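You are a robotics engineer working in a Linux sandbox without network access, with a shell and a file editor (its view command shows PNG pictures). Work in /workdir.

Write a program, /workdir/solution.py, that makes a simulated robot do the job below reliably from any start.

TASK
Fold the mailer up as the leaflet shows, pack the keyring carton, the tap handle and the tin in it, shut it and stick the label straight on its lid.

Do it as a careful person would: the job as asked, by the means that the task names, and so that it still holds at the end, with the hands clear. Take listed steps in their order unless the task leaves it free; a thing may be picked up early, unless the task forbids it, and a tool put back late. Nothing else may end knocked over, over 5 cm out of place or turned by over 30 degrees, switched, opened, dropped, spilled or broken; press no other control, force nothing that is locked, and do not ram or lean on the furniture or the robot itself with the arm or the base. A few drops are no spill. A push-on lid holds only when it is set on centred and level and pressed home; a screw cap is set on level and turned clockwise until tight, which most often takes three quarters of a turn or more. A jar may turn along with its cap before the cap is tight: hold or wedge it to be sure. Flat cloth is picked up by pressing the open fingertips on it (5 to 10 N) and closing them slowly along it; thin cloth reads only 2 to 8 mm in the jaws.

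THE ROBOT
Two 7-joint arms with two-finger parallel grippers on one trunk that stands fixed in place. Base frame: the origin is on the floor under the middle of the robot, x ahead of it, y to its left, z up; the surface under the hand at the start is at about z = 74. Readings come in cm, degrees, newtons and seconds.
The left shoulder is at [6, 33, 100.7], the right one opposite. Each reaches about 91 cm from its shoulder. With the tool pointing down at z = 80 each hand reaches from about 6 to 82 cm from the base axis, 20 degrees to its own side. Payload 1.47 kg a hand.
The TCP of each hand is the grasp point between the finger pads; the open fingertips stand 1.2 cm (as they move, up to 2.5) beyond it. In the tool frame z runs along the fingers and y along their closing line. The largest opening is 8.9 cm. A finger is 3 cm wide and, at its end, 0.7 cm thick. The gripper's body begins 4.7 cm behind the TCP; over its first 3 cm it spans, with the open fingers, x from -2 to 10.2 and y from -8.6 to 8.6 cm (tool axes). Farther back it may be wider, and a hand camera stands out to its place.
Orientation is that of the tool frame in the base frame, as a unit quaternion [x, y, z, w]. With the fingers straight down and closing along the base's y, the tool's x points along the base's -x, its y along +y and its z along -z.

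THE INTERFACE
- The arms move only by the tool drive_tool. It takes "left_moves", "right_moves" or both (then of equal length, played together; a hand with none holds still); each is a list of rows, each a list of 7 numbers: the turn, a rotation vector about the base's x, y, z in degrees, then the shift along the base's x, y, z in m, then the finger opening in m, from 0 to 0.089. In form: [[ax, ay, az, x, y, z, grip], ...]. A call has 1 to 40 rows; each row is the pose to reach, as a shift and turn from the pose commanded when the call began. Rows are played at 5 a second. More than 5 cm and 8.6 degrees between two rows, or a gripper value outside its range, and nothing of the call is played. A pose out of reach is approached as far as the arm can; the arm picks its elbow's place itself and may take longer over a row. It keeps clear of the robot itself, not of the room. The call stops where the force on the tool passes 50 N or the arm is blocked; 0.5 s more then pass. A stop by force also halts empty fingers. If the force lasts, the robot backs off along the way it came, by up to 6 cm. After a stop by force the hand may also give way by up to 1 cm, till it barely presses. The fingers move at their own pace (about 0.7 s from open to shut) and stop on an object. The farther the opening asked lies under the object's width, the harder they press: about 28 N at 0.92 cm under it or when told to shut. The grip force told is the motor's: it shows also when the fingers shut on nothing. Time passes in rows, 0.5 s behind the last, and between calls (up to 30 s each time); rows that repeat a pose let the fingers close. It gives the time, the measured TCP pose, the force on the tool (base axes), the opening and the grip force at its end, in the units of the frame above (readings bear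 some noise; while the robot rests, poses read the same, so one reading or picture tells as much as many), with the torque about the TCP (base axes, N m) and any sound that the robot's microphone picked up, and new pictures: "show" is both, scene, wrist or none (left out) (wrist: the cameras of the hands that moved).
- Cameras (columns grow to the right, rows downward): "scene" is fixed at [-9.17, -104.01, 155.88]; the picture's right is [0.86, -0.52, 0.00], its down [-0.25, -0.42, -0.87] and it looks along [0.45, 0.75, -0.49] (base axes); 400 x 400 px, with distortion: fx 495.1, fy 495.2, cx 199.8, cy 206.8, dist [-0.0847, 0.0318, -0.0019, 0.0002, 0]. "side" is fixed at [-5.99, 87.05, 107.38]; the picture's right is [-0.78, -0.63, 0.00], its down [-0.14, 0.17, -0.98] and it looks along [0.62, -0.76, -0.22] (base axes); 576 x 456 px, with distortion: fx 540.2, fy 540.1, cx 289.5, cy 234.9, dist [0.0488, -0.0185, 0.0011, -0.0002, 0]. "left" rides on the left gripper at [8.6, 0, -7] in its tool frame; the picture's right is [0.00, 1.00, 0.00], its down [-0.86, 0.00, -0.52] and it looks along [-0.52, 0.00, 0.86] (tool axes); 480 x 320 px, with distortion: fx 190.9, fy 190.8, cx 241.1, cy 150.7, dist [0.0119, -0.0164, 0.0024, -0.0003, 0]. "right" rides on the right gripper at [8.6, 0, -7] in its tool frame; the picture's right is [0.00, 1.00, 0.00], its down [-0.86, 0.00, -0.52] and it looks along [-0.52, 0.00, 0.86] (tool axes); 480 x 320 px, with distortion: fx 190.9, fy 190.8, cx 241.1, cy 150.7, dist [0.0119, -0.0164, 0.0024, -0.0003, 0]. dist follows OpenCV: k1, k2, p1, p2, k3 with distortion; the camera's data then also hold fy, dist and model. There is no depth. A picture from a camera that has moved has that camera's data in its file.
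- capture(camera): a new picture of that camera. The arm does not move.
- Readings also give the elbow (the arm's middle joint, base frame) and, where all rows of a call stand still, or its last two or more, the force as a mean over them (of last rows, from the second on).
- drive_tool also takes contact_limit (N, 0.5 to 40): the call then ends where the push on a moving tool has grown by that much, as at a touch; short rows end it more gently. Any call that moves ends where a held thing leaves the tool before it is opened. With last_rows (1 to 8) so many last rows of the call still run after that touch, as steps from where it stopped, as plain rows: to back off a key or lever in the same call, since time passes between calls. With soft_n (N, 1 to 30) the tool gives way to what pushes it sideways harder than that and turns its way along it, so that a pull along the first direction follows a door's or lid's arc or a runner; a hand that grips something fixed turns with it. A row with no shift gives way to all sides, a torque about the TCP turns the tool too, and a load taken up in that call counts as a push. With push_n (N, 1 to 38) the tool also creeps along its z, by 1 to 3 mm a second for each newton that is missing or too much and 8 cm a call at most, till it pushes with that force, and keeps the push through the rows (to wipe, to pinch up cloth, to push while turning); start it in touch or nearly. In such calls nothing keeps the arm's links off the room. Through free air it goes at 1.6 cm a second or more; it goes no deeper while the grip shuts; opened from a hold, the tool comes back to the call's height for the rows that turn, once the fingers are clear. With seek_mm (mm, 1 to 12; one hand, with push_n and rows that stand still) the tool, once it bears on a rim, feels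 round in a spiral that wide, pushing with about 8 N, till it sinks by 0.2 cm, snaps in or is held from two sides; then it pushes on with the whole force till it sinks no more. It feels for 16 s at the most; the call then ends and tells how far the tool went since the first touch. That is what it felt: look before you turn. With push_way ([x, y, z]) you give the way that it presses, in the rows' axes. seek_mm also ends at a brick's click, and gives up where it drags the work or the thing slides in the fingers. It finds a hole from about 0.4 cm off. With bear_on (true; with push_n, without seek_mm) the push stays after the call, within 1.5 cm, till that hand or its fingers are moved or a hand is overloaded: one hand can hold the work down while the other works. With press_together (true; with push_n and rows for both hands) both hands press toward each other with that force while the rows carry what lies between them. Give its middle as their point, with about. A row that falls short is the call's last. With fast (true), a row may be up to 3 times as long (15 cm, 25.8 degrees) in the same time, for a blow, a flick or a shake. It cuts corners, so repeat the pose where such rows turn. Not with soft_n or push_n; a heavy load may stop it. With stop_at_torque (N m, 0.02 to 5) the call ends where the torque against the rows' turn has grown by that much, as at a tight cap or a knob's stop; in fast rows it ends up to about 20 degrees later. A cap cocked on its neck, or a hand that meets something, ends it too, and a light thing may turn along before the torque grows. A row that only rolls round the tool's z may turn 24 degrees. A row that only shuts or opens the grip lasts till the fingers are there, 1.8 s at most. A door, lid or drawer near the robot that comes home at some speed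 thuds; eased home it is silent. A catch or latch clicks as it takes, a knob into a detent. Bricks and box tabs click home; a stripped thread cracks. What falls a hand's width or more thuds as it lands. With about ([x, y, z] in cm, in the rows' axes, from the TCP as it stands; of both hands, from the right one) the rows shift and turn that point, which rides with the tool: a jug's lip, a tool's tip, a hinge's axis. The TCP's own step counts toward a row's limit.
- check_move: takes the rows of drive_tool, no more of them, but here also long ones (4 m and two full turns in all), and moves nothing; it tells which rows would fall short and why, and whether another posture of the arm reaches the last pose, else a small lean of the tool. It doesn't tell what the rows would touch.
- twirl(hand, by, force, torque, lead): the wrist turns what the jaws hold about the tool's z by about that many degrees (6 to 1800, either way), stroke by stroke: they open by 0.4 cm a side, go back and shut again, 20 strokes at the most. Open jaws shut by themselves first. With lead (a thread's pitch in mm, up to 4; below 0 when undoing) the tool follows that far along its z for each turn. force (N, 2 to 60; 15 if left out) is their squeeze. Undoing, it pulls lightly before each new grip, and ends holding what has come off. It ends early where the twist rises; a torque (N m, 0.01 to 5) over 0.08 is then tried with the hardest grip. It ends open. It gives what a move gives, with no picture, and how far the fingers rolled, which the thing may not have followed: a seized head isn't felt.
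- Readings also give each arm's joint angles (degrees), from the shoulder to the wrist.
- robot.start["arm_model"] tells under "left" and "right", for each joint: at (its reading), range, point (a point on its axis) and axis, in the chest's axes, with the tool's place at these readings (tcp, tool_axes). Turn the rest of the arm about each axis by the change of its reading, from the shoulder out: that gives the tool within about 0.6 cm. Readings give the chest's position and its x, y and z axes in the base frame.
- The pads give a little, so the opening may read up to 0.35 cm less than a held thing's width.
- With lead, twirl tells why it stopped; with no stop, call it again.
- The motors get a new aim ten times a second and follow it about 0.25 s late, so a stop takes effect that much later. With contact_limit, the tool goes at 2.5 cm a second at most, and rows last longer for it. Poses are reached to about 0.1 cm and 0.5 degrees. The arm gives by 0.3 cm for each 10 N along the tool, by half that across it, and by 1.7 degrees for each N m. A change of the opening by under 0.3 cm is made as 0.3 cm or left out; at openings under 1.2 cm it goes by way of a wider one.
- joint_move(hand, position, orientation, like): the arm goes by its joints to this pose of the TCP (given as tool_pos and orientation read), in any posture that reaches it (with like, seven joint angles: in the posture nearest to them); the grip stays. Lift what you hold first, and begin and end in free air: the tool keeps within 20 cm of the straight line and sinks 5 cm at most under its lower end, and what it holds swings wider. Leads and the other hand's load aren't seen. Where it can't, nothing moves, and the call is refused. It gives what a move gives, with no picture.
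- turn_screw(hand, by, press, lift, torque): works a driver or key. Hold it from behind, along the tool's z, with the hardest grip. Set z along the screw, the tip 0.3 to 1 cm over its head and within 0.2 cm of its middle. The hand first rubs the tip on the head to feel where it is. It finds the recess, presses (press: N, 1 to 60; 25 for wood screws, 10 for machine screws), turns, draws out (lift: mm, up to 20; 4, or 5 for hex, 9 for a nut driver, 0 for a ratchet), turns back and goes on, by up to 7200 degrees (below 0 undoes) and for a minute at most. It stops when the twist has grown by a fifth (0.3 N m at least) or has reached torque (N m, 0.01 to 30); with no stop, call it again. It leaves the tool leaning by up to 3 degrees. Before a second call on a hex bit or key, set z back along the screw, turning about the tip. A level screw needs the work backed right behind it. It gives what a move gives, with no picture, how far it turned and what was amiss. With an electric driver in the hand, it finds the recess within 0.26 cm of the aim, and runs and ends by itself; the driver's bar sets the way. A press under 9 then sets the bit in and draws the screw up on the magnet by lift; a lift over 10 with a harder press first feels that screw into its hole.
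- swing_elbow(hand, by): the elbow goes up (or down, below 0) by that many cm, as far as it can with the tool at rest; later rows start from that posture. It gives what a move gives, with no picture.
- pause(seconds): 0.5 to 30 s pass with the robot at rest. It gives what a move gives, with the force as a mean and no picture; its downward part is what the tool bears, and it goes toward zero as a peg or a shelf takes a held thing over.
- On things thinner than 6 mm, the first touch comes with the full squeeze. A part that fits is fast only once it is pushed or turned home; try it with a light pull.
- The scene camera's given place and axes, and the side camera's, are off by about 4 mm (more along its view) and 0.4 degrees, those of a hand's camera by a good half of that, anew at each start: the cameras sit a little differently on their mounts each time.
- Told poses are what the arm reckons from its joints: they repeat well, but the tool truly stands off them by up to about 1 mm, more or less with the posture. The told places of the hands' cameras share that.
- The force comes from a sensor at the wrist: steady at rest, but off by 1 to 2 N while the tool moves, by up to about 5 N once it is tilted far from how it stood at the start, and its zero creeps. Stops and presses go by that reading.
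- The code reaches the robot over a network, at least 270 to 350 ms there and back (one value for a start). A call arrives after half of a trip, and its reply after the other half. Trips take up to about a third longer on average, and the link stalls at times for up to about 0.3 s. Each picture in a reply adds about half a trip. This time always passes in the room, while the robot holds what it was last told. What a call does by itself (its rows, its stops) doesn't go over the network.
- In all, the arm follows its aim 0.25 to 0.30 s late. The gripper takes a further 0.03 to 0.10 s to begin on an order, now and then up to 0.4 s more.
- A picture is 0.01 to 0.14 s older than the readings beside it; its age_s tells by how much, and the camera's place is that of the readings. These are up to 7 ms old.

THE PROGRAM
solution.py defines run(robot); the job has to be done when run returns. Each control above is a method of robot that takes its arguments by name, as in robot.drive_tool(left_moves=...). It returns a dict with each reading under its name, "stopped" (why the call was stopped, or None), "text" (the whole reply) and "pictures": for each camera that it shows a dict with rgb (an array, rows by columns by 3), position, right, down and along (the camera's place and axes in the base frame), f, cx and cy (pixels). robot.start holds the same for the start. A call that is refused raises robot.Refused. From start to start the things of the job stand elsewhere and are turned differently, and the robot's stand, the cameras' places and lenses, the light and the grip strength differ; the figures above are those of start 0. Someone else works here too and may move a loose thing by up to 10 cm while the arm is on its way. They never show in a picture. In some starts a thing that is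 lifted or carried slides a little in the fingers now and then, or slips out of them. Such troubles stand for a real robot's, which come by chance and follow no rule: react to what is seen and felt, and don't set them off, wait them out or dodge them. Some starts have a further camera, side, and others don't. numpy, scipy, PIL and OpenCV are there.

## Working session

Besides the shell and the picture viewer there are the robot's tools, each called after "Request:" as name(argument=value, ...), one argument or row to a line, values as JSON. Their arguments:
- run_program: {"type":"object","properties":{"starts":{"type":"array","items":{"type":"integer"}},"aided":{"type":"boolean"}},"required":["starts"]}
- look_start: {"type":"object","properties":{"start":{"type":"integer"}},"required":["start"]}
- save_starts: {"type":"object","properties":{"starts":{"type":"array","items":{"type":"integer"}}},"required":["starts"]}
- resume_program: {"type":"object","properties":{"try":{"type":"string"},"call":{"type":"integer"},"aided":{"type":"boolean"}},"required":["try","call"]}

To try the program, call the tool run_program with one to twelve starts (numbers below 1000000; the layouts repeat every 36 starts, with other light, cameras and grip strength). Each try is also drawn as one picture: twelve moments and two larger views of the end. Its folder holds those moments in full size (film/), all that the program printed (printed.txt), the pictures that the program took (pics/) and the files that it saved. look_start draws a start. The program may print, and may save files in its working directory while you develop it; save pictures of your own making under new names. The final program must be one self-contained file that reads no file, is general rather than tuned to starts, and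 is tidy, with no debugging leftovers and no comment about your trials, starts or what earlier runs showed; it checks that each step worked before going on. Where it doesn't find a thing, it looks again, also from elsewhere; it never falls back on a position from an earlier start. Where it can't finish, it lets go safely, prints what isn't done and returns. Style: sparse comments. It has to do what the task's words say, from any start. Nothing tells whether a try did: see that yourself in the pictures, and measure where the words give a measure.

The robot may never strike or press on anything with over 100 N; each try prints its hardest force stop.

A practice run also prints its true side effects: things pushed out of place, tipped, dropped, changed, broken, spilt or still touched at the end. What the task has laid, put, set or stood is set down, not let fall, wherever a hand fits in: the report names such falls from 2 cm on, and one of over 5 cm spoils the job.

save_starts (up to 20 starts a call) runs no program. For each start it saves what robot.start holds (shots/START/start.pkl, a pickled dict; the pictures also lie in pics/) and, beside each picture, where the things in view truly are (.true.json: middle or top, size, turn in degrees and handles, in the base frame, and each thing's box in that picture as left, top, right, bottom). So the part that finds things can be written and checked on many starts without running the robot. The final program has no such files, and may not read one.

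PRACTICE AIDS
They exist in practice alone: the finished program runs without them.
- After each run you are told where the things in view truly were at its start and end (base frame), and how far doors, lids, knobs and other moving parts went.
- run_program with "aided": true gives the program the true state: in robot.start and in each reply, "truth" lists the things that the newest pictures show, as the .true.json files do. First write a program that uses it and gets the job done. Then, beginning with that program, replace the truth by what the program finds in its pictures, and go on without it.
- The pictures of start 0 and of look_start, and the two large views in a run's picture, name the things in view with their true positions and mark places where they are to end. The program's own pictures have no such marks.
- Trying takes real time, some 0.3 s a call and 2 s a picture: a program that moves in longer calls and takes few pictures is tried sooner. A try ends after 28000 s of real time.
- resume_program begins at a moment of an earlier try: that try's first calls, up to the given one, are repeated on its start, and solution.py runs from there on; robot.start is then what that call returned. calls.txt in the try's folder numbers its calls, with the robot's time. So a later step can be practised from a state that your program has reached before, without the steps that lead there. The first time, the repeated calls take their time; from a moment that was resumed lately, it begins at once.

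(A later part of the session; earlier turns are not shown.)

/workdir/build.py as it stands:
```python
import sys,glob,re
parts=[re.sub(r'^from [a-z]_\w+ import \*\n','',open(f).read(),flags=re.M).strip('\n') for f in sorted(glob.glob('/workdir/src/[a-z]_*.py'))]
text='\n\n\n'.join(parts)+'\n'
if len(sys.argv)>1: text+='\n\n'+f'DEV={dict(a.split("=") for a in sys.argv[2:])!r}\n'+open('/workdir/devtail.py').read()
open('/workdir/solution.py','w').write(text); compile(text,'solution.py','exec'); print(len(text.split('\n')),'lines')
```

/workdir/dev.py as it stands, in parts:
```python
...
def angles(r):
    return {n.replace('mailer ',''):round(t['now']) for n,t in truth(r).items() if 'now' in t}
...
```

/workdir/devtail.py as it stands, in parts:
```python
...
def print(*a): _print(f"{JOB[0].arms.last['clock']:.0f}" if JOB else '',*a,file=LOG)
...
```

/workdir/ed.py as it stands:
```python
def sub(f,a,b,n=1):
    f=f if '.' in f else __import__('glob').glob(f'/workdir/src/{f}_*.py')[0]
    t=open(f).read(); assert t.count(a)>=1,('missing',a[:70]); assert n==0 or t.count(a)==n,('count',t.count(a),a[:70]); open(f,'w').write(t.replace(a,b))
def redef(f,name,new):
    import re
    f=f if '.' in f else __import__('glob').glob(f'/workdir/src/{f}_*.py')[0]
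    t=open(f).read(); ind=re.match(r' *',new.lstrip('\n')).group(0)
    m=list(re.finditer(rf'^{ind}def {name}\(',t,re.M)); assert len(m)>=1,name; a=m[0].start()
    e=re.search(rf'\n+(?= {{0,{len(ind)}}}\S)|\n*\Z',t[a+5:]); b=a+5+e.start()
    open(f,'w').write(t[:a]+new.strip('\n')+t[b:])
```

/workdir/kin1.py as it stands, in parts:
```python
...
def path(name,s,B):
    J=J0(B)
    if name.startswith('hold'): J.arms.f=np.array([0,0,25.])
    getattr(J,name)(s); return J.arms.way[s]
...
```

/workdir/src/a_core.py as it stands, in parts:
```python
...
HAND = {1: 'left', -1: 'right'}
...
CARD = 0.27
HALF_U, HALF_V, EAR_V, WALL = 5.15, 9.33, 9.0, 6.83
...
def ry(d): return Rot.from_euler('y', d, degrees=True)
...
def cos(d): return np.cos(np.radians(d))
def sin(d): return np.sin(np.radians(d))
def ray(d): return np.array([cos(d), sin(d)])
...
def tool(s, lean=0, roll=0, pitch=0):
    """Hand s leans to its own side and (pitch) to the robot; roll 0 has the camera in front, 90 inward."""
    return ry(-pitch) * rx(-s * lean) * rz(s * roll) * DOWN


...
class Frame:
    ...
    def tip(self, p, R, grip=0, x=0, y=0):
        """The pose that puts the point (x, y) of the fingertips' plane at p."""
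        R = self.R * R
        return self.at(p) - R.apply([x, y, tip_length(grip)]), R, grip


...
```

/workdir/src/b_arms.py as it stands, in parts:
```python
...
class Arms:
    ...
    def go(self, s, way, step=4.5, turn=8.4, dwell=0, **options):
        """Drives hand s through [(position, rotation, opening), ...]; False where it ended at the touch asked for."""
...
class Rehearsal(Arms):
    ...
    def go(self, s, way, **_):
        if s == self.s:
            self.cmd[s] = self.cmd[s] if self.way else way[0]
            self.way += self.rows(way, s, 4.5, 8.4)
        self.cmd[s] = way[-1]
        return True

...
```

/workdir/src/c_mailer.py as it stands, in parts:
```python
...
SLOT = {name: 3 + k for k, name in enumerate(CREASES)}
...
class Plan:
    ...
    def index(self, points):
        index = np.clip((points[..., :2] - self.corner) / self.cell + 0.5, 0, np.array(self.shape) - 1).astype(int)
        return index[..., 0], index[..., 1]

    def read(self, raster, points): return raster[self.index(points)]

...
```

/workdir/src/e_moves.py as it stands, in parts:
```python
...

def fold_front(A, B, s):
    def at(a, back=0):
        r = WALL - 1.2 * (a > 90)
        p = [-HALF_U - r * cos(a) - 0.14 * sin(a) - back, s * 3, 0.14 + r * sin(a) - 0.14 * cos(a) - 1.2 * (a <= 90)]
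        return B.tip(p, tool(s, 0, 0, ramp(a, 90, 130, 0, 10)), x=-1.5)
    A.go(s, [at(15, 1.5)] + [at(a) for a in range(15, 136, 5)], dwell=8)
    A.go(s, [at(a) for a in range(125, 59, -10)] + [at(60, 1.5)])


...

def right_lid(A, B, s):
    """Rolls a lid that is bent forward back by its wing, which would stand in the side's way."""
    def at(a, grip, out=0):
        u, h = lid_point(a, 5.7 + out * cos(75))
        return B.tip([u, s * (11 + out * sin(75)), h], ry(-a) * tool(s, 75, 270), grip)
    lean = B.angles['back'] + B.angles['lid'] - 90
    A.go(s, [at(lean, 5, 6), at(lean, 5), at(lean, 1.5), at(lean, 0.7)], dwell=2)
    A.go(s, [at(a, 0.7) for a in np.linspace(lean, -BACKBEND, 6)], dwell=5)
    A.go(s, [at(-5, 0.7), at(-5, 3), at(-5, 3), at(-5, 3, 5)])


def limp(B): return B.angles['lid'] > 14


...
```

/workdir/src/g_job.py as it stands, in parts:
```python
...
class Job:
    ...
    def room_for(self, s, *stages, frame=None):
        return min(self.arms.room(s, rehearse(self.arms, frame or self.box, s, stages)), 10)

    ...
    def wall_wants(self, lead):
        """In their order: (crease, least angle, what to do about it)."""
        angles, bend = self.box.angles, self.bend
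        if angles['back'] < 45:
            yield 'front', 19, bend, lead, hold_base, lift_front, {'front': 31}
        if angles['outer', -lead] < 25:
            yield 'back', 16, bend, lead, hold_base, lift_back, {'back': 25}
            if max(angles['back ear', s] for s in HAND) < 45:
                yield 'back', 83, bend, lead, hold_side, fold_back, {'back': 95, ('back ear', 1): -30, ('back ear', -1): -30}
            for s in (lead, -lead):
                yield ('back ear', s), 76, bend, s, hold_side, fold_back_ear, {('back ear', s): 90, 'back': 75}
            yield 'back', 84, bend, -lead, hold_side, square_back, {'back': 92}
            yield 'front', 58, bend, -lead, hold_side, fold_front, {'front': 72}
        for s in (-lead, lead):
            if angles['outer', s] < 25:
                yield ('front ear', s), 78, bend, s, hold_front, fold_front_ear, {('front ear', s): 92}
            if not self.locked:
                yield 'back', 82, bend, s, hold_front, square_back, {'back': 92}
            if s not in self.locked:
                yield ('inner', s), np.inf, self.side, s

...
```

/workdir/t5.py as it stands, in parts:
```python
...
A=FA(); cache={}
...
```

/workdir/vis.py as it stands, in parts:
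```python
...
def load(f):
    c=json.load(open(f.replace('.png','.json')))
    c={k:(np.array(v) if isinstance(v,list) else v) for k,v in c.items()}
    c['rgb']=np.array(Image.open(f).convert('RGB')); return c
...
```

```bash
cd /workdir; python3 - <<'E'
from ed import *
import re
t=open('src/e_moves.py').read()
a=t.index('def right_lid'); b=t.index('def limp(B)')
open('src/e_moves.py','w').write(t[:a]+t[b:])
sub('e','''def fold_front(A, B, s):''','''def right_lid(A, B, s):
    """Rolls a lid that is bent forward back by its wing, which would stand in the side's way."""
    def at(back, lid, grip, out=0):
        u, h = WALL * ray(back) + (5.7 + out * cos(75)) * ray(back + lid)
        return B.tip([HALF_U + u, s * (11 + out * sin(75)), CARD / 2 + h], ry(90 - back - lid) * tool(s, 75, 270), grip)
    start = B.angles['back'], B.angles['lid']
    A.go(s, [at(*start, 5, 6), at(*start, 5), at(*start, 1.5), at(*start, 0.7)], dwell=2)
    A.go(s, [at(*bend, 0.7) for bend in np.linspace(start, (90, -25), 6)], dwell=5)
    A.go(s, [at(90, -5, 0.7), at(90, -5, 3), at(90, -5, 3), at(90, -5, 3, 5)])


def fold_front(A, B, s):''')
sub('g','''            for s in (lead, -lead):
                yield ('back ear', s), 76''','''            if angles['lid'] > 6:
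                s = max((lead, -lead), key=lambda s: self.room_for(s, right_lid))
                yield 'lid', np.inf, bend, s, hold_side, right_lid, {'lid': 0, 'back': 88}
            for s in (lead, -lead):
                yield ('back ear', s), 76''')
E
cat > t40.py <<'E'
import pickle,glob,sys,numpy as np
sys.path.insert(0,'src')
from c_mailer import *
for d in sorted(glob.glob('runs/07[0-9]_start*')):
    try: f=open(d+'/shots.pkl','rb')
    except: continue
    out=[]
    while True:
        try: e=pickle.load(f)
        except Exception: break
        if isinstance(e,tuple) and e[0]=='look':
            _,before,exp,st,known,got=e
            if (got[SLOT['back']]>77 or max(got[SLOT['back ear',s]] for s in HAND)>45) and max(got[SLOT['outer',s]] for s in HAND)<25: out.append((round(got[SLOT['lid']]),round(st[SLOT['lid']]),round(got[SLOT['back']]),round(st[SLOT['back']])))
    if out and max(o[0] for o in out)>3: print(d[5:],*out)
E
timeout 250 python3 t40.py | tail -30; python3 build.py; cat fake2.py | head -50
```

```text
075_start35 (6, 1, 92, 94) (1, 1, 75, 75) (-2, 1, 76, 76) (-5, 1, 72, 70) (-4, 1, 95, 92) (-3, 1, 94, 92) (-4, 1, 92, 90) (-4, 1, 92, 90)
079_start611 (15, 14, 97, 98) (11, 14, 78, 77) (12, 14, 79, 78) (11, 14, 78, 77) (15, 16, 93, 93) (17, 16, 91, 93) (14, 15, 92, 91) (13, 15, 89, 88)
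1921 lines
import g0
from lay import *
import g_job
from g_job import *
import t5
class Fake:
    class Refused(Exception): pass
    def __init__(f,start):
        f.start=pickle.load(open(f'/workdir/shots/{start}/start.pkl','rb')); r=f.start
        f.ch={s:Chain(s,r['arm_model'][HAND[s]],r['chest position']) for s in HAND}
        f.q={s:np.array([r[HAND[s]+'_joint angles']],float) for s in HAND}
        f.p={s:(np.array(r[HAND[s]+'_tool_pos'],float),Rot.from_quat(r[HAND[s]+'_orientation']),8.9) for s in HAND}
        f.t=0; f.bad={}; f.jm=0; f.near={}
    def reply(f):
        r={'stopped':None,'text':'heard: click','clock':f.t,'pictures':{}}
        for s,h in HAND.items():
            r.update({h+'_tool_pos':f.p[s][0],h+'_orientation':f.p[s][1].as_quat(),h+'_opening':np.nan,h+'_ft_force':[np.nan]*3,h+'_joint angles':f.q[s][0]})
        return r
    def who(f):
        fr=sys._getframe(3); names=[]
        while fr: names.append(fr.f_code.co_name); fr=fr.f_back
        names=[n for n in names if n not in('go','send','together','prepare','attempt','held_work','pry','press','<lambda>','drive_tool')]
        return '<'.join(names[:3] if names[0] in('travel',) else names[:1])
    def put(f,s,pose):
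        c=f.ch[s]; room=c.follow(f.q[s],[pose])[0]; q0=f.q[s][0]; f.q[s],ok,P,SQ=c.reach(f.q[s],pose); f.p[s]=pose; q=f.q[s][0]; P=P[0]
        if room<0: 
            m={**{f'j{i+1}':min(q[i]-c.limits[i,0],c.limits[i,1]-q[i]) for i in range(7)},'reach':90 if ok[0] else -90,'str':q[3]-30,'bent':2*(168-q[3]),'sing':110*np.sqrt(np.linalg.eigvalsh(SQ)[0,0])-3,'fast':35-np.abs(q-q0).max(),'ez':2*(P[3,2]-92),'ey':2*(s*P[3,1]-12),'wz':4*(P[5,2]-84.5)}
            k=f.who()+'LR'[s<0]; f.bad[k]=min(f.bad.get(k,(99,)),(round(room),min(m,key=m.get)))
    def drive_tool(f,left_moves=None,right_moves=None,push_n=None,push_way=None,**kw):
        for s,w in ((1,left_moves),(-1,right_moves)):
          P=f.p[s]
          for r in w or []:
            extra=np.array(push_way)*0.8 if push_n and not push_way[2] else 0
            f.put(s,(P[0]+np.array(r[3:6])*100+extra,Rot.from_rotvec(np.radians(r[:3]))*P[1],r[6]*100))
        f.t+=0.9+0.2*len(left_moves or right_moves)
        return f.reply()
    def joint_move(f,hand,position,orientation,like):
        s=1 if hand=='left' else -1; pose=(np.array(position),Rot.from_quat(orientation),f.p[s][2])
        f.q[s]=f.ch[s].reach(np.array([like],float),pose,60)[0]; f.p[s]=pose; f.t+=3; f.jm+=1
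        return f.reply()
def sim(st):
    B,I,L,xe=layout(st); R=Fake(st); t0=time.time()
    class J(Job):
        def survey(j):
            for s in HAND: j.travel(s,[(np.array([52,24*s,TABLE+38]),tool(s,0,90),0)]); j.go_home(s)
            j.state=np.r_[B.o[:2],B.yaw,np.zeros(16)]; j.items=dict(I); j.label=L; j.edge=xe
            for c in [*j.arms.chains.values(),*R.ch.values()]: c.feeder=L.at([4.5,0,0])[:2]
            return Layout(j.arms,xe,END[st],L,t5.leaflet(st,B,I))
        def seek(j,item): j.travel(1,[overhead(1,j.items[item].o)])
        def seek_label(j): j.travel(-1,[overhead(-1,j.label.o)])
```

```bash
cd /workdir; timeout 200 python3 fake2.py 3 2>&1 | tail -5; cat > t41.py <<'E'
from t33 import *
import e_moves
for x,y,yaw in ((48,8,0),(51,11,8),(46,-8,-15),(52,0,20)):
    st=np.zeros(19); st[:3]=x,y,yaw; st[SLOT['back']]=97; st[SLOT['lid']]=15; j.state=st
    print([round(j.room_for(s,e_moves.right_lid)) for s in HAND])
E
timeout 100 python3 t41.py; python3 build.py; python3 -c "
import ast;t=open('solution.py').read();ast.parse(t);print('DEV' in t,'open(' in t,'pickle' in t,'overhang' in t,'BACKBEND' in t)"; python3 -m pyflakes solution.py 2>&1 | head; cp -r src keep/v083; cp solution.py keep/solution_083.py
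```

```text
3 T915 jm22 cpu20 [48,12,0]1r10 S (30, 0) {}
[10, 10]
[10, 10]
[10, 10]
[10, 10]
1921 lines
False False False False False
python3.13: No module named pyflakes
```

Request:
run_program(
  starts=[512,513,514,515,516,517,518,519,520,521,522,523],
)

```text
start 512: the program ran to its end; ended at 1035 s after 478 calls; force stops 0; side effects: none; picture: runs/083_start512/film.png
truly, at the start (base frame, cm): mailer middle [52.8, 5.2, 74.1], turned -121.0 degrees; keyring carton middle [45.3, 33.2, 74.8], turned 26.0 degrees; mailer inside top [53.2, 5.0, 74.3], turned -121.0 degrees; tap handle middle [35.3, 21.1, 74.9], turned 70.0 degrees; tin middle [55.1, 40.8, 74.9], turned -163.0 degrees; label middle [63.2, -29.8, 81.6], turned -125.0 degrees; mailer right outer wall middle [46.3, -5.8, 74.1], turned to -0.0 degrees (shut 90.0, open 0.0); mailer right back ear middle [54.3, -8.8, 74.1], turned to 0.0 degrees (shut 90.0, open 0.0); mailer right wall top middle [44.4, -9.0, 74.1], turned to -0.0 degrees (shut 90.0, open 0.0); mailer right inner wall middle [42.5, -12.1, 74.1], turned to -0.0 degrees (shut 90.0, open 0.0); mailer right front ear middle [39.9, -0.2, 74.1], turned to -0.0 degrees (shut 90.0, open 0.0); mailer back wall middle [60.2, 0.8, 74.1], turned to -0.0 degrees (shut 90.0, open 0.0); mailer right lid wing middle [61.9, -12.7, 74.1], turned to 0.0 degrees (shut 90.0, open 0.0); mailer front wall middle [45.5, 9.5, 74.1], turned to 0.0 degrees (shut 90.0, open 0.0); mailer lid middle [67.4, -3.5, 74.1], turned to -0.0 degrees (shut 90.0, open 0.0); mailer left back ear middle [65.8, 10.5, 74.1], turned to 0.0 degrees (shut 90.0, open 0.0)
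truly, at the end (base frame, cm): mailer middle [42.0, 5.0, 74.1], turned -99.0 degrees; keyring carton middle [42.6, 5.1, 75.1], turned -9.0 degrees; mailer inside top [42.4, 5.0, 74.3], turned -99.0 degrees; tap handle middle [41.4, 5.2, 78.7], turned 84.0 degrees; tin middle [41.7, 5.3, 76.9], turned -163.0 degrees; label middle [42.0, 3.1, 80.9], turned -99.0 degrees; mailer right wall top middle [40.5, -3.9, 80.9], turned to 92.3 degrees (shut 90.0, open 0.0); mailer left wall top middle [43.5, 13.9, 80.9], turned to 93.6 degrees (shut 90.0, open 0.0); mailer right outer wall middle [40.5, -4.2, 77.6], turned to 89.6 degrees (shut 90.0, open 0.0); mailer right front ear middle [37.6, -3.4, 77.4], turned to 89.5 degrees (shut 90.0, open 0.0); mailer right lid wing middle [40.9, -3.0, 78.2], turned to 90.7 degrees (shut 90.0, open 0.0); mailer right inner wall middle [40.6, -3.5, 77.6], turned to 87.1 degrees (shut 90.0, open 0.0); mailer left front ear middle [40.6, 14.4, 77.4], turned to 89.5 degrees (shut 90.0, open 0.0); mailer right back ear middle [43.3, -4.3, 77.4], turned to 89.5 degrees (shut 90.0, open 0.0); mailer left outer wall middle [43.5, 14.3, 77.6], turned to 89.6 degrees (shut 90.0, open 0.0); mailer left lid wing middle [43.5, 13.0, 78.2], turned to 92.0 degrees (shut 90.0, open 0.0)
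truly, parts that move: mailer right outer wall turns from 90 (shut) to 0 (open) degrees: -0 at the start, -0 to 90.4 on the way, 89.6 at the end; mailer right back ear turns from 90 (shut) to 0 (open) degrees: 0 at the start, -70.9 to 163.7 on the way, 89.5 at the end; mailer right wall top turns from 90 (shut) to 0 (open) degrees: -0 at the start, -1 to 99.1 on the way, 92.3 at the end; mailer right inner wall turns from 90 (shut) to 0 (open) degrees: -0 at the start, -0 to 109 on the way, 87.1 at the end; mailer right front ear turns from 90 (shut) to 0 (open) degrees: -0 at the start, -0 to 170.7 on the way, 89.5 at the end; mailer back wall turns from 90 (shut) to 0 (open) degrees: -0 at the start, -0 to 160.7 on the way, 91.1 at the end; mailer right lid wing turns from 90 (shut) to 0 (open) degrees: 0 at the start, 0 to 165.2 on the way, 90.7 at the end; mailer front wall turns from 90 (shut) to 0 (open) degrees: 0 at the start, 0 to 131.7 on the way, 89.3 at the end
The mailer is packed, shut and labelled.

start 513: the program ran to its end; ended at 1213 s after 551 calls; force stops 1, the hardest at 50 N; side effects: none; picture: runs/083_start513/film.png
truly, at the start (base frame, cm): mailer middle [68.9, 0.5, 74.1], turned 110.0 degrees; keyring carton middle [74.9, 39.1, 74.8], turned -81.0 degrees; mailer inside top [68.5, 0.4, 74.3], turned 110.0 degrees; tap handle middle [55.7, 21.9, 74.9], turned 49.0 degrees; tin middle [55.7, 34.2, 74.9], turned 52.0 degrees; label middle [60.6, -31.8, 81.6], turned -76.0 degrees; mailer tuck flap middle [45.4, -7.9, 74.1], turned to -0.0 degrees (shut 90.0, open 0.0); mailer lid middle [52.9, -5.2, 74.1], turned to -0.0 degrees (shut 90.0, open 0.0); mailer right lid wing middle [49.4, 4.9, 74.1], turned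 to 0.0 degrees (shut 90.0, open 0.0); mailer left lid wing middle [56.6, -15.2, 74.1], turned to 0.0 degrees (shut 90.0, open 0.0); mailer back wall middle [60.8, -2.4, 74.1], turned to -0.0 degrees (shut 90.0, open 0.0); mailer right back ear middle [57.2, 8.3, 74.1], turned to 0.0 degrees (shut 90.0, open 0.0); mailer left back ear middle [64.8, -12.9, 74.1], turned to 0.0 degrees (shut 90.0, open 0.0); mailer right outer wall middle [64.6, 12.5, 74.1], turned to -0.0 degrees (shut 90.0, open 0.0); mailer left outer wall middle [73.2, -11.5, 74.1], turned to -0.0 degrees (shut 90.0, open 0.0); label feeder middle [66.5, -30.2, 77.7], turned -76.0 degrees
truly, at the end (base frame, cm): mailer middle [50.1, 12.7, 74.1], turned -85.0 degrees; keyring carton middle [50.7, 13.1, 75.1], turned -175.0 degrees; mailer inside top [50.5, 12.7, 74.3], turned -85.0 degrees; tap handle middle [49.6, 12.8, 78.7], turned 98.0 degrees; tin middle [49.8, 12.8, 76.9], turned 50.0 degrees; label middle [50.7, 10.9, 80.9], turned -86.0 degrees; mailer left wall top middle [49.3, 21.7, 80.9], turned to 92.2 degrees (shut 90.0, open 0.0); mailer right wall top middle [50.9, 3.7, 80.9], turned to 91.3 degrees (shut 90.0, open 0.0); mailer left front ear middle [46.4, 21.4, 77.4], turned to 89.5 degrees (shut 90.0, open 0.0); mailer right front ear middle [48.0, 3.4, 77.4], turned to 89.5 degrees (shut 90.0, open 0.0); mailer left outer wall middle [49.3, 22.0, 77.6], turned to 89.6 degrees (shut 90.0, open 0.0); mailer left lid wing middle [49.6, 20.7, 78.2], turned to 93.3 degrees (shut 90.0, open 0.0); mailer right outer wall middle [50.9, 3.4, 77.6], turned to 89.6 degrees (shut 90.0, open 0.0); mailer left inner wall middle [49.4, 21.3, 77.6], turned to 87.2 degrees (shut 90.0, open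 0.0); mailer right lid wing middle [51.0, 4.6, 78.2], turned to 92.3 degrees (shut 90.0, open 0.0); mailer right inner wall middle [50.9, 4.1, 77.6], turned to 88.1 degrees (shut 90.0, open 0.0)
truly, parts that move: mailer tuck flap turns from 90 (shut) to 0 (open) degrees: -0 at the start, -0 to 118.3 on the way, 88.1 at the end; mailer lid turns from 90 (shut) to 0 (open) degrees: -0 at the start, -3.8 to 91.5 on the way, 91.5 at the end; mailer right lid wing turns from 90 (shut) to 0 (open) degrees: 0 at the start, 0 to 167.9 on the way, 92.3 at the end; mailer left lid wing turns from 90 (shut) to 0 (open) degrees: 0 at the start, 0 to 169.7 on the way, 93.3 at the end; mailer back wall turns from 90 (shut) to 0 (open) degrees: -0 at the start, -0.1 to 157.1 on the way, 91.1 at the end; mailer right back ear turns from 90 (shut) to 0 (open) degrees: 0 at the start, -61 to 162.9 on the way, 89.5 at the end; mailer left back ear turns from 90 (shut) to 0 (open) degrees: 0 at the start, -57.7 to 172 on the way, 89.5 at the end; mailer right outer wall turns from 90 (shut) to 0 (open) degrees: -0 at the start, -0.8 to 90.4 on the way, 89.6 at the end
Trouble: there was nothing to press on
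Trouble: stopped in row 13 (right hand): the force on the tool passed its limit at 50 N (the readings are from after the stop); the commanded pose is now the measured one
The mailer is packed, shut and labelled.

start 514: the program ran to its end; ended at 1141 s after 497 calls; force stops 0; side effects: none; picture: runs/083_start514/film.png
truly, at the start (base frame, cm): mailer middle [40.2, 6.9, 74.1], turned -119.0 degrees; keyring carton middle [59.7, 43.7, 74.8], turned 33.0 degrees; mailer inside top [40.5, 6.7, 74.3], turned -119.0 degrees; tap handle middle [65.8, 30.8, 74.9], turned -15.0 degrees; tin middle [34.0, 43.7, 74.9], turned 114.0 degrees; label middle [51.2, -27.4, 81.6], turned -65.0 degrees; mailer right back ear middle [42.2, -7.0, 74.1], turned to 0.0 degrees (shut 90.0, open 0.0); mailer right lid wing middle [49.9, -10.5, 74.1], turned to 0.0 degrees (shut 90.0, open 0.0); mailer back wall middle [47.7, 2.8, 74.1], turned to -0.0 degrees (shut 90.0, open 0.0); mailer lid middle [55.1, -1.2, 74.1], turned to -0.0 degrees (shut 90.0, open 0.0); mailer right outer wall middle [34.1, -4.3, 74.1], turned to -0.0 degrees (shut 90.0, open 0.0); mailer right wall top middle [32.3, -7.6, 74.1], turned to -0.0 degrees (shut 90.0, open 0.0); mailer tuck flap middle [62.1, -5.0, 74.1], turned to -0.0 degrees (shut 90.0, open 0.0); mailer right inner wall middle [30.6, -10.8, 74.1], turned to -0.0 degrees (shut 90.0, open 0.0); mailer left back ear middle [53.0, 12.8, 74.1], turned to 0.0 degrees (shut 90.0, open 0.0); mailer left lid wing middle [60.1, 8.3, 74.1], turned to 0.0 degrees (shut 90.0, open 0.0)
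truly, at the end (base frame, cm): mailer middle [43.1, 15.9, 74.1], turned -100.0 degrees; keyring carton middle [43.7, 16.0, 75.1], turned -10.0 degrees; mailer inside top [43.5, 15.9, 74.3], turned -100.0 degrees; tap handle middle [42.4, 16.4, 78.7], turned -102.0 degrees; tin middle [42.6, 16.1, 76.9], turned 146.0 degrees; label middle [42.8, 14.0, 80.9], turned -99.0 degrees; mailer right wall top middle [41.5, 7.0, 80.9], turned to 91.7 degrees (shut 90.0, open 0.0); mailer left wall top middle [44.6, 24.8, 80.9], turned to 93.3 degrees (shut 90.0, open 0.0); mailer right front ear middle [38.7, 7.5, 77.4], turned to 89.5 degrees (shut 90.0, open 0.0); mailer right outer wall middle [41.5, 6.7, 77.6], turned to 89.6 degrees (shut 90.0, open 0.0); mailer right lid wing middle [41.9, 7.8, 78.2], turned to 90.4 degrees (shut 90.0, open 0.0); mailer right inner wall middle [41.6, 7.4, 77.6], turned to 87.7 degrees (shut 90.0, open 0.0); mailer left front ear middle [41.7, 25.3, 77.4], turned to 89.5 degrees (shut 90.0, open 0.0); mailer right back ear middle [44.3, 6.6, 77.4], turned to 89.5 degrees (shut 90.0, open 0.0); mailer left outer wall middle [44.6, 25.1, 77.6], turned to 89.6 degrees (shut 90.0, open 0.0); mailer left lid wing middle [44.6, 24.0, 78.2], turned to 90.4 degrees (shut 90.0, open 0.0)
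truly, parts that move: mailer right back ear turns from 90 (shut) to 0 (open) degrees: 0 at the start, -62.5 to 159.2 on the way, 89.5 at the end; mailer right lid wing turns from 90 (shut) to 0 (open) degrees: 0 at the start, 0 to 164.2 on the way, 90.4 at the end; mailer back wall turns from 90 (shut) to 0 (open) degrees: -0 at the start, -0 to 157.6 on the way, 91.1 at the end; mailer lid turns from 90 (shut) to 0 (open) degrees: -0 at the start, -3.6 to 91.5 on the way, 91.5 at the end; mailer right outer wall turns from 90 (shut) to 0 (open) degrees: -0 at the start, -0.7 to 90.4 on the way, 89.6 at the end; mailer right wall top turns from 90 (shut) to 0 (open) degrees: -0 at the start, -0.8 to 98.8 on the way, 91.7 at the end; mailer tuck flap turns from 90 (shut) to 0 (open) degrees: -0 at the start, -0 to 115.3 on the way, 88.1 at the end; mailer right inner wall turns from 90 (shut) to 0 (open) degrees: -0 at the start, -0 to 110.1 on the way, 87.7 at the end
The mailer is packed, shut and labelled.

start 515: the program ran to its end; ended at 1068 s after 477 calls; force stops 0; side effects: none; picture: runs/083_start515/film.png
truly, at the start (base frame, cm): mailer middle [41.1, 7.0, 74.1], turned -99.0 degrees; keyring carton middle [61.5, 28.3, 74.8], turned -3.0 degrees; mailer inside top [41.5, 6.9, 74.3], turned -99.0 degrees; tap handle middle [46.3, 40.0, 74.9], turned 150.0 degrees; tin middle [46.9, 51.6, 74.9], turned 59.0 degrees; label middle [51.4, -24.9, 81.6], turned -122.0 degrees; mailer right back ear middle [47.7, -5.4, 74.1], turned to 0.0 degrees (shut 90.0, open 0.0); mailer right lid wing middle [56.2, -6.1, 74.1], turned to 0.0 degrees (shut 90.0, open 0.0); mailer right outer wall middle [39.2, -5.6, 74.1], turned to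 -0.0 degrees (shut 90.0, open 0.0); mailer right wall top middle [38.6, -9.3, 74.1], turned to -0.0 degrees (shut 90.0, open 0.0); mailer right inner wall middle [38.1, -12.9, 74.1], turned to -0.0 degrees (shut 90.0, open 0.0); mailer back wall middle [49.6, 5.7, 74.1], turned to -0.0 degrees (shut 90.0, open 0.0); mailer lid middle [57.9, 4.4, 74.1], turned to -0.0 degrees (shut 90.0, open 0.0); label feeder middle [56.5, -28.1, 77.7], turned -122.0 degrees; mailer tuck flap middle [65.8, 3.2, 74.1], turned to -0.0 degrees (shut 90.0, open 0.0); mailer right front ear middle [31.1, -2.8, 74.1], turned to -0.0 degrees (shut 90.0, open 0.0)
truly, at the end (base frame, cm): mailer middle [49.8, 19.4, 74.1], turned -98.0 degrees; keyring carton middle [50.4, 19.1, 75.1], turned 172.0 degrees; mailer inside top [50.2, 19.4, 74.3], turned -98.0 degrees; tap handle middle [49.3, 19.5, 78.7], turned 86.0 degrees; tin middle [49.6, 19.3, 76.9], turned 57.0 degrees; label middle [49.8, 17.2, 80.9], turned -97.0 degrees; mailer left wall top middle [51.0, 28.4, 80.9], turned to 93.0 degrees (shut 90.0, open 0.0); mailer right wall top middle [48.6, 10.5, 80.9], turned to 91.8 degrees (shut 90.0, open 0.0); mailer left front ear middle [48.1, 28.8, 77.4], turned to 89.5 degrees (shut 90.0, open 0.0); mailer right front ear middle [45.7, 10.9, 77.4], turned to 89.5 degrees (shut 90.0, open 0.0); mailer left outer wall middle [51.1, 28.7, 77.6], turned to 89.6 degrees (shut 90.0, open 0.0); mailer right outer wall middle [48.5, 10.2, 77.6], turned to 89.6 degrees (shut 90.0, open 0.0); mailer left lid wing middle [51.1, 27.4, 78.2], turned to 92.4 degrees (shut 90.0, open 0.0); mailer right lid wing middle [48.9, 11.4, 78.2], turned to 92.2 degrees (shut 90.0, open 0.0); mailer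 left inner wall middle [51.0, 28.0, 77.6], turned to 86.4 degrees (shut 90.0, open 0.0); mailer right inner wall middle [48.6, 10.9, 77.6], turned to 87.5 degrees (shut 90.0, open 0.0)
truly, parts that move: mailer right back ear turns from 90 (shut) to 0 (open) degrees: 0 at the start, -71.6 to 159.6 on the way, 89.5 at the end; mailer right lid wing turns from 90 (shut) to 0 (open) degrees: 0 at the start, 0 to 167.8 on the way, 92.2 at the end; mailer right outer wall turns from 90 (shut) to 0 (open) degrees: -0 at the start, -0.6 to 90.4 on the way, 89.6 at the end; mailer right wall top turns from 90 (shut) to 0 (open) degrees: -0 at the start, -0.9 to 99.2 on the way, 91.8 at the end; mailer right inner wall turns from 90 (shut) to 0 (open) degrees: -0 at the start, -0 to 107.9 on the way, 87.5 at the end; mailer back wall turns from 90 (shut) to 0 (open) degrees: -0 at the start, -0 to 160.5 on the way, 91.1 at the end; mailer lid turns from 90 (shut) to 0 (open) degrees: -0 at the start, -3.3 to 91.5 on the way, 91.5 at the end; mailer tuck flap turns from 90 (shut) to 0 (open) degrees: -0 at the start, -2.2 to 117.1 on the way, 88.1 at the end
The mailer is packed, shut and labelled.

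start 516: the program ran to its end; ended at 1034 s after 504 calls; force stops 0; side effects: none; picture: runs/083_start516/film.png
truly, at the start (base frame, cm): mailer middle [49.4, -3.6, 74.1], turned -103.0 degrees; keyring carton middle [63.4, 31.7, 74.8], turned 89.0 degrees; mailer inside top [49.8, -3.7, 74.3], turned -103.0 degrees; tap handle middle [31.6, 21.4, 74.9], turned -103.0 degrees; tin middle [49.2, 30.5, 74.9], turned -37.0 degrees; label middle [44.8, -36.4, 81.6], turned -104.0 degrees; mailer right back ear middle [54.9, -16.5, 74.1], turned to 0.0 degrees (shut 90.0, open 0.0); mailer right lid wing middle [63.3, -17.9, 74.1], turned to 0.0 degrees (shut 90.0, open 0.0); mailer right wall top middle [45.6, -19.7, 74.1], turned to -0.0 degrees (shut 90.0, open 0.0); mailer right outer wall middle [46.4, -16.1, 74.1], turned to -0.0 degrees (shut 90.0, open 0.0); label feeder middle [50.7, -37.8, 77.7], turned -104.0 degrees; mailer right inner wall middle [44.7, -23.2, 74.1], turned to -0.0 degrees (shut 90.0, open 0.0); mailer back wall middle [57.7, -5.6, 74.1], turned to -0.0 degrees (shut 90.0, open 0.0); mailer lid middle [65.9, -7.5, 74.1], turned to -0.0 degrees (shut 90.0, open 0.0); mailer right front ear middle [38.6, -12.7, 74.1], turned to -0.0 degrees (shut 90.0, open 0.0); mailer tuck flap middle [73.7, -9.4, 74.1], turned to -0.0 degrees (shut 90.0, open 0.0)
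truly, at the end (base frame, cm): mailer middle [45.5, 6.6, 74.1], turned -97.0 degrees; keyring carton middle [46.1, 6.1, 75.1], turned -7.0 degrees; mailer inside top [45.9, 6.5, 74.3], turned -97.0 degrees; tap handle middle [44.9, 6.5, 78.7], turned -99.0 degrees; tin middle [45.1, 6.3, 76.9], turned -36.0 degrees; label middle [45.6, 4.4, 80.9], turned -97.0 degrees; mailer left wall top middle [46.6, 15.5, 80.9], turned to 93.6 degrees (shut 90.0, open 0.0); mailer right wall top middle [44.4, -2.4, 80.9], turned to 92.3 degrees (shut 90.0, open 0.0); mailer left front ear middle [43.7, 15.9, 77.4], turned to 89.5 degrees (shut 90.0, open 0.0); mailer right front ear middle [41.5, -2.0, 77.4], turned to 89.5 degrees (shut 90.0, open 0.0); mailer left outer wall middle [46.6, 15.8, 77.6], turned to 89.6 degrees (shut 90.0, open 0.0); mailer right outer wall middle [44.3, -2.7, 77.6], turned to 89.6 degrees (shut 90.0, open 0.0); mailer left lid wing middle [46.6, 14.5, 78.2], turned to 93.9 degrees (shut 90.0, open 0.0); mailer right lid wing middle [44.7, -1.5, 78.2], turned to 92.7 degrees (shut 90.0, open 0.0); mailer left inner wall middle [46.5, 15.1, 77.6], turned to 85.8 degrees (shut 90.0, open 0.0); mailer right inner wall middle [44.4, -2.0, 77.6], turned to 87.1 degrees (shut 90.0, open 0.0)
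truly, parts that move: mailer right back ear turns from 90 (shut) to 0 (open) degrees: 0 at the start, -73.1 to 158.3 on the way, 89.5 at the end; mailer right lid wing turns from 90 (shut) to 0 (open) degrees: 0 at the start, 0 to 165.1 on the way, 92.7 at the end; mailer right wall top turns from 90 (shut) to 0 (open) degrees: -0 at the start, -1.1 to 99.3 on the way, 92.3 at the end; mailer right outer wall turns from 90 (shut) to 0 (open) degrees: -0 at the start, -0.7 to 90.4 on the way, 89.6 at the end; mailer right inner wall turns from 90 (shut) to 0 (open) degrees: -0 at the start, -0 to 108.5 on the way, 87.1 at the end; mailer back wall turns from 90 (shut) to 0 (open) degrees: -0 at the start, -0 to 161 on the way, 91.1 at the end; mailer lid turns from 90 (shut) to 0 (open) degrees: -0 at the start, -3.5 to 91.5 on the way, 91.5 at the end; mailer right front ear turns from 90 (shut) to 0 (open) degrees: -0 at the start, -0 to 169.6 on the way, 89.5 at the end
Trouble: stopped in row 9 (left hand): the held thing left the tool; the commanded pose is now the measured one
The mailer is packed, shut and labelled.

start 517: the program ran to its end; ended at 1042 s after 470 calls; force stops 0; side effects: none; picture: runs/083_start517/film.png
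truly, at the start (base frame, cm): mailer middle [51.9, -17.2, 74.1], turned -89.0 degrees; keyring carton middle [78.0, 8.1, 74.8], turned 130.0 degrees; mailer inside top [52.3, -17.2, 74.3], turned -89.0 degrees; tap handle middle [62.8, 6.7, 74.9], turned -32.0 degrees; tin middle [71.9, 27.9, 74.9], turned -97.0 degrees; label middle [65.7, -47.6, 81.6], turned -94.0 degrees; mailer right front ear middle [43.8, -28.6, 74.1], turned to -0.0 degrees (shut 90.0, open 0.0); mailer right outer wall middle [52.2, -30.0, 74.1], turned to -0.0 degrees (shut 90.0, open 0.0); mailer front wall middle [43.4, -17.4, 74.1], turned to -0.0 degrees (shut 90.0, open 0.0); mailer right wall top middle [52.3, -33.7, 74.1], turned to -0.0 degrees (shut 90.0, open 0.0); mailer right back ear middle [60.6, -28.3, 74.1], turned to 0.0 degrees (shut 90.0, open 0.0); mailer right inner wall middle [52.3, -37.3, 74.1], turned to -0.0 degrees (shut 90.0, open 0.0); mailer back wall middle [60.5, -17.0, 74.1], turned to -0.0 degrees (shut 90.0, open 0.0); mailer left front ear middle [43.3, -6.1, 74.1], turned to -0.0 degrees (shut 90.0, open 0.0); mailer left inner wall middle [51.5, 2.9, 74.1], turned to -0.0 degrees (shut 90.0, open 0.0); mailer left outer wall middle [51.7, -4.5, 74.1], turned to -0.0 degrees (shut 90.0, open 0.0)
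truly, at the end (base frame, cm): mailer middle [50.6, -9.5, 74.1], turned -93.0 degrees; keyring carton middle [51.3, -9.3, 75.1], turned -2.0 degrees; mailer inside top [51.0, -9.5, 74.3], turned -93.0 degrees; tap handle middle [50.1, -9.4, 78.7], turned -95.0 degrees; tin middle [50.4, -9.6, 76.9], turned -94.0 degrees; label middle [50.9, -11.3, 80.9], turned -92.0 degrees; mailer left wall top middle [51.0, -0.5, 80.9], turned to 92.2 degrees (shut 90.0, open 0.0); mailer right wall top middle [50.2, -18.5, 80.9], turned to 92.2 degrees (shut 90.0, open 0.0); mailer left front ear middle [48.1, -0.3, 77.4], turned to 89.5 degrees (shut 90.0, open 0.0); mailer right front ear middle [47.3, -18.3, 77.4], turned to 89.5 degrees (shut 90.0, open 0.0); mailer left outer wall middle [51.0, -0.1, 77.6], turned to 89.6 degrees (shut 90.0, open 0.0); mailer left lid wing middle [51.2, -1.4, 78.2], turned to 91.8 degrees (shut 90.0, open 0.0); mailer right outer wall middle [50.2, -18.8, 77.6], turned to 89.6 degrees (shut 90.0, open 0.0); mailer left inner wall middle [51.0, -0.8, 77.6], turned to 87.2 degrees (shut 90.0, open 0.0); mailer right lid wing middle [50.5, -17.5, 78.2], turned to 93.1 degrees (shut 90.0, open 0.0); mailer right inner wall middle [50.3, -18.1, 77.6], turned to 87.2 degrees (shut 90.0, open 0.0)
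truly, parts that move: mailer right front ear turns from 90 (shut) to 0 (open) degrees: -0 at the start, -0 to 169.8 on the way, 89.5 at the end; mailer right outer wall turns from 90 (shut) to 0 (open) degrees: -0 at the start, -0 to 90.4 on the way, 89.6 at the end; mailer front wall turns from 90 (shut) to 0 (open) degrees: -0 at the start, -0 to 132 on the way, 89.3 at the end; mailer right wall top turns from 90 (shut) to 0 (open) degrees: -0 at the start, -0.9 to 98.3 on the way, 92.2 at the end; mailer right back ear turns from 90 (shut) to 0 (open) degrees: 0 at the start, -47.1 to 167.5 on the way, 89.5 at the end; mailer right inner wall turns from 90 (shut) to 0 (open) degrees: -0 at the start, -0 to 108.7 on the way, 87.2 at the end; mailer back wall turns from 90 (shut) to 0 (open) degrees: -0 at the start, -0 to 154.2 on the way, 91.1 at the end; mailer left front ear turns from 90 (shut) to 0 (open) degrees: -0 at the start, -0 to 172 on the way, 89.5 at the end
The mailer is packed, shut and labelled.

start 518: the program ran to its end; ended at 1193 s after 561 calls; force stops 3, the hardest at 50 N; side effects: none; picture: runs/083_start518/film.png
truly, at the start (base frame, cm): mailer middle [60.3, -15.7, 74.1], turned 41.0 degrees; keyring carton middle [77.4, 22.9, 74.8], turned 8.0 degrees; mailer inside top [60.0, -15.4, 74.3], turned 41.0 degrees; tap handle middle [72.6, 10.0, 74.9], turned -169.0 degrees; tin middle [57.0, 21.7, 74.9], turned -34.0 degrees; label middle [56.0, -44.5, 81.6], turned -90.0 degrees; mailer left back ear middle [46.3, -16.6, 74.1], turned to 0.0 degrees (shut 90.0, open 0.0); mailer left wall top middle [47.8, -26.4, 74.1], turned to -0.0 degrees (shut 90.0, open 0.0); mailer left inner wall middle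 [45.0, -28.8, 74.1], turned to -0.0 degrees (shut 90.0, open 0.0); mailer left outer wall middle [50.6, -24.0, 74.1], turned to -0.0 degrees (shut 90.0, open 0.0); mailer left lid wing middle [41.2, -9.8, 74.1], turned to 0.0 degrees (shut 90.0, open 0.0); mailer left front ear middle [57.2, -29.4, 74.1], turned to -0.0 degrees (shut 90.0, open 0.0); mailer back wall middle [54.7, -9.2, 74.1], turned to -0.0 degrees (shut 90.0, open 0.0); mailer lid middle [49.3, -2.8, 74.1], turned to -0.0 degrees (shut 90.0, open 0.0); mailer tuck flap middle [44.1, 3.3, 74.1], turned to -0.0 degrees (shut 90.0, open 0.0); mailer front wall middle [65.9, -22.1, 74.1], turned to 0.0 degrees (shut 90.0, open 0.0)
truly, at the end (base frame, cm): mailer middle [46.8, -4.7, 74.1], turned -91.0 degrees; keyring carton middle [47.5, -4.7, 75.1], turned -1.0 degrees; mailer inside top [47.2, -4.7, 74.3], turned -91.0 degrees; tap handle middle [46.2, -4.9, 78.7], turned -94.0 degrees; tin middle [46.6, -4.8, 76.9], turned -32.0 degrees; label middle [47.0, -6.7, 80.9], turned -91.0 degrees; mailer left wall top middle [47.0, 4.3, 80.9], turned to 92.5 degrees (shut 90.0, open 0.0); mailer right wall top middle [46.6, -13.7, 80.9], turned to 92.5 degrees (shut 90.0, open 0.0); mailer left front ear middle [44.1, 4.4, 77.4], turned to 89.5 degrees (shut 90.0, open 0.0); mailer right front ear middle [43.7, -13.6, 77.4], turned to 89.5 degrees (shut 90.0, open 0.0); mailer left outer wall middle [47.0, 4.7, 77.6], turned to 89.6 degrees (shut 90.0, open 0.0); mailer left lid wing middle [47.1, 3.4, 78.2], turned to 91.5 degrees (shut 90.0, open 0.0); mailer right outer wall middle [46.6, -14.0, 77.6], turned to 89.6 degrees (shut 90.0, open 0.0); mailer right lid wing middle [46.8, -12.8, 78.2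], turned to 91.9 degrees (shut 90.0, open 0.0); mailer left inner wall middle [47.0, 4.0, 77.6], turned to 86.9 degrees (shut 90.0, open 0.0); mailer right inner wall middle [46.6, -13.3, 77.6], turned to 86.9 degrees (shut 90.0, open 0.0)
truly, parts that move: mailer left back ear turns from 90 (shut) to 0 (open) degrees: 0 at the start, -67.8 to 161.8 on the way, 89.5 at the end; mailer left wall top turns from 90 (shut) to 0 (open) degrees: -0 at the start, -1 to 98.4 on the way, 92.5 at the end; mailer left inner wall turns from 90 (shut) to 0 (open) degrees: -0 at the start, -0 to 109 on the way, 86.9 at the end; mailer left outer wall turns from 90 (shut) to 0 (open) degrees: -0 at the start, -0.6 to 90.4 on the way, 89.6 at the end; mailer left lid wing turns from 90 (shut) to 0 (open) degrees: 0 at the start, 0 to 167 on the way, 91.5 at the end; mailer left front ear turns from 90 (shut) to 0 (open) degrees: -0 at the start, -0 to 172 on the way, 89.5 at the end; mailer back wall turns from 90 (shut) to 0 (open) degrees: -0 at the start, -0.1 to 159.3 on the way, 91.1 at the end; mailer lid turns from 90 (shut) to 0 (open) degrees: -0 at the start, -3.3 to 91.5 on the way, 91.5 at the end
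Trouble: stopped in row 33 (left hand): the force on the tool passed its limit at 50 N (the readings are from after the stop); the commanded pose is now the measured one
Trouble: stopped in row 10 (left hand): the force on the tool passed its limit at 50 N (the readings are from after the stop); the commanded pose is now the measured one
Trouble: stopped in row 29 (left hand): the force on the tool passed its limit at 50 N (the readings are from after the stop); the commanded pose is now the measured one
Trouble: the tap handle is not between the fingers
The mailer is packed, shut and labelled.

start 519: the program ran to its end; ended at 1100 s after 489 calls; force stops 0; side effects: none; picture: runs/083_start519/film.png
truly, at the start (base frame, cm): mailer middle [47.0, 2.4, 74.1], turned -91.0 degrees; keyring carton middle [62.4, 24.8, 74.8], turned -9.0 degrees; mailer inside top [47.4, 2.4, 74.3], turned -91.0 degrees; tap handle middle [35.5, 32.9, 74.9], turned -113.0 degrees; tin middle [51.9, 33.7, 74.9], turned 73.0 degrees; label middle [41.0, -33.7, 81.6], turned -58.0 degrees; mailer right wall top middle [46.7, -14.0, 74.1], turned to -0.0 degrees (shut 90.0, open 0.0); mailer right outer wall middle [46.7, -10.3, 74.1], turned to -0.0 degrees (shut 90.0, open 0.0); mailer right inner wall middle [46.6, -17.7, 74.1], turned to -0.0 degrees (shut 90.0, open 0.0); mailer right front ear middle [38.4, -8.6, 74.1], turned to -0.0 degrees (shut 90.0, open 0.0); label feeder middle [46.2, -30.5, 77.7], turned -58.0 degrees; mailer left inner wall middle [47.5, 22.6, 74.1], turned to -0.0 degrees (shut 90.0, open 0.0); mailer left wall top middle [47.4, 18.9, 74.1], turned to -0.0 degrees (shut 90.0, open 0.0); mailer right back ear middle [55.2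, -9.0, 74.1], turned to 0.0 degrees (shut 90.0, open 0.0); mailer left front ear middle [38.9, 13.9, 74.1], turned to -0.0 degrees (shut 90.0, open 0.0); mailer left outer wall middle [47.3, 15.2, 74.1], turned to -0.0 degrees (shut 90.0, open 0.0)
truly, at the end (base frame, cm): mailer middle [45.5, 16.7, 74.1], turned -99.0 degrees; keyring carton middle [46.1, 16.2, 75.1], turned -9.0 degrees; mailer inside top [45.9, 16.6, 74.3], turned -99.0 degrees; tap handle middle [44.9, 16.5, 78.7], turned -103.0 degrees; tin middle [45.1, 16.5, 76.9], turned 75.0 degrees; label middle [45.6, 14.5, 80.9], turned -99.0 degrees; mailer right wall top middle [44.1, 7.8, 80.9], turned to 91.8 degrees (shut 90.0, open 0.0); mailer left wall top middle [47.0, 25.6, 80.9], turned to 93.4 degrees (shut 90.0, open 0.0); mailer right front ear middle [41.2, 8.2, 77.4], turned to 89.5 degrees (shut 90.0, open 0.0); mailer left front ear middle [44.1, 26.0, 77.4], turned to 89.5 degrees (shut 90.0, open 0.0); mailer right outer wall middle [44.0, 7.4, 77.6], turned to 89.6 degrees (shut 90.0, open 0.0); mailer left outer wall middle [47.1, 25.9, 77.6], turned to 89.6 degrees (shut 90.0, open 0.0); mailer right lid wing middle [44.4, 8.7, 78.2], turned to 93.1 degrees (shut 90.0, open 0.0); mailer left lid wing middle [47.0, 24.6, 78.2], turned to 92.3 degrees (shut 90.0, open 0.0); mailer right inner wall middle [44.1, 8.1, 77.6], turned to 87.6 degrees (shut 90.0, open 0.0); mailer left inner wall middle [46.9, 25.2, 77.6], turned to 86.0 degrees (shut 90.0, open 0.0)
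truly, parts that move: mailer right wall top turns from 90 (shut) to 0 (open) degrees: -0 at the start, -1 to 99.3 on the way, 91.8 at the end; mailer right outer wall turns from 90 (shut) to 0 (open) degrees: -0 at the start, -1 to 90.4 on the way, 89.6 at the end; mailer right inner wall turns from 90 (shut) to 0 (open) degrees: -0 at the start, -0 to 109.4 on the way, 87.6 at the end; mailer right front ear turns from 90 (shut) to 0 (open) degrees: -0 at the start, -0 to 169.9 on the way, 89.5 at the end; mailer left inner wall turns from 90 (shut) to 0 (open) degrees: -0 at the start, -0 to 109.1 on the way, 86 at the end; mailer left wall top turns from 90 (shut) to 0 (open) degrees: -0 at the start, -1 to 99.2 on the way, 93.4 at the end; mailer right back ear turns from 90 (shut) to 0 (open) degrees: 0 at the start, -61.7 to 161.5 on the way, 89.5 at the end; mailer left front ear turns from 90 (shut) to 0 (open) degrees: -0 at the start, -0 to 168.4 on the way, 89.5 at the end
The mailer is packed, shut and labelled.

start 520: the program ran to its end; ended at 1116 s after 512 calls; force stops 0; side effects: none; picture: runs/083_start520/film.png
truly, at the start (base frame, cm): mailer middle [50.2, 0.1, 74.1], turned -47.0 degrees; keyring carton middle [73.6, 27.9, 74.8], turned 82.0 degrees; mailer inside top [50.5, 0.4, 74.3], turned -47.0 degrees; tap handle middle [57.6, 43.0, 74.9], turned -43.0 degrees; tin middle [44.3, 34.0, 74.9], turned 143.0 degrees; label middle [40.6, -26.4, 81.6], turned -106.0 degrees; mailer front wall middle [44.0, -5.7, 74.1], turned to 0.0 degrees (shut 90.0, open 0.0); mailer right front ear middle [51.7, -13.8, 74.1], turned to -0.0 degrees (shut 90.0, open 0.0); label feeder middle [46.5, -28.1, 77.7], turned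 -106.0 degrees; mailer right outer wall middle [58.9, -9.2, 74.1], turned to -0.0 degrees (shut 90.0, open 0.0); mailer left front ear middle [36.4, 2.7, 74.1], turned to -0.0 degrees (shut 90.0, open 0.0); mailer right wall top middle [61.4, -12.0, 74.1], turned to -0.0 degrees (shut 90.0, open 0.0); mailer right inner wall middle [63.9, -14.6, 74.1], turned to -0.0 degrees (shut 90.0, open 0.0); mailer left inner wall middle [36.5, 14.9, 74.1], turned to -0.0 degrees (shut 90.0, open 0.0); mailer left wall top middle [39.0, 12.2, 74.1], turned to -0.0 degrees (shut 90.0, open 0.0); mailer back wall middle [56.5, 6.0, 74.1], turned to -0.0 degrees (shut 90.0, open 0.0)
truly, at the end (base frame, cm): mailer middle [48.9, 16.5, 74.1], turned -75.0 degrees; keyring carton middle [49.2, 16.5, 75.1], turned 15.0 degrees; mailer inside top [49.2, 16.6, 74.3], turned -75.0 degrees; tap handle middle [47.9, 16.6, 78.7], turned -80.0 degrees; tin middle [48.3, 16.5, 76.9], turned 145.0 degrees; label middle [49.7, 14.4, 80.9], turned -74.0 degrees; mailer right wall top middle [51.2, 7.8, 80.9], turned to 91.9 degrees (shut 90.0, open 0.0); mailer left wall top middle [46.5, 25.2, 80.9], turned to 93.4 degrees (shut 90.0, open 0.0); mailer right front ear middle [48.4, 7.0, 77.4], turned to 89.5 degrees (shut 90.0, open 0.0); mailer left front ear middle [43.7, 24.4, 77.4], turned to 89.5 degrees (shut 90.0, open 0.0); mailer right outer wall middle [51.3, 7.5, 77.6], turned to 89.6 degrees (shut 90.0, open 0.0); mailer left outer wall middle [46.4, 25.5, 77.6], turned to 89.6 degrees (shut 90.0, open 0.0); mailer right lid wing middle [51.2, 8.7, 78.2], turned to 91.3 degrees (shut 90.0, open 0.0); mailer left lid wing middle [46.9, 24.4, 78.2], turned to 90.4 degrees (shut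 90.0, open 0.0); mailer right inner wall middle [51.1, 8.2, 77.6], turned to 87.5 degrees (shut 90.0, open 0.0); mailer left inner wall middle [46.6, 24.8, 77.6], turned to 86.0 degrees (shut 90.0, open 0.0)
truly, parts that move: mailer front wall turns from 90 (shut) to 0 (open) degrees: 0 at the start, 0 to 128.3 on the way, 89.3 at the end; mailer right front ear turns from 90 (shut) to 0 (open) degrees: -0 at the start, -0 to 172 on the way, 89.5 at the end; mailer right outer wall turns from 90 (shut) to 0 (open) degrees: -0 at the start, -0.8 to 90.4 on the way, 89.6 at the end; mailer left front ear turns from 90 (shut) to 0 (open) degrees: -0 at the start, -0 to 172 on the way, 89.5 at the end; mailer right wall top turns from 90 (shut) to 0 (open) degrees: -0 at the start, -1.1 to 98.7 on the way, 91.9 at the end; mailer right inner wall turns from 90 (shut) to 0 (open) degrees: -0 at the start, -0 to 109.6 on the way, 87.5 at the end; mailer left inner wall turns from 90 (shut) to 0 (open) degrees: -0 at the start, -0 to 110 on the way, 86 at the end; mailer left wall top turns from 90 (shut) to 0 (open) degrees: -0 at the start, -1 to 99.1 on the way, 93.4 at the end
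Trouble: the tin is not between the fingers
The mailer is packed, shut and labelled.

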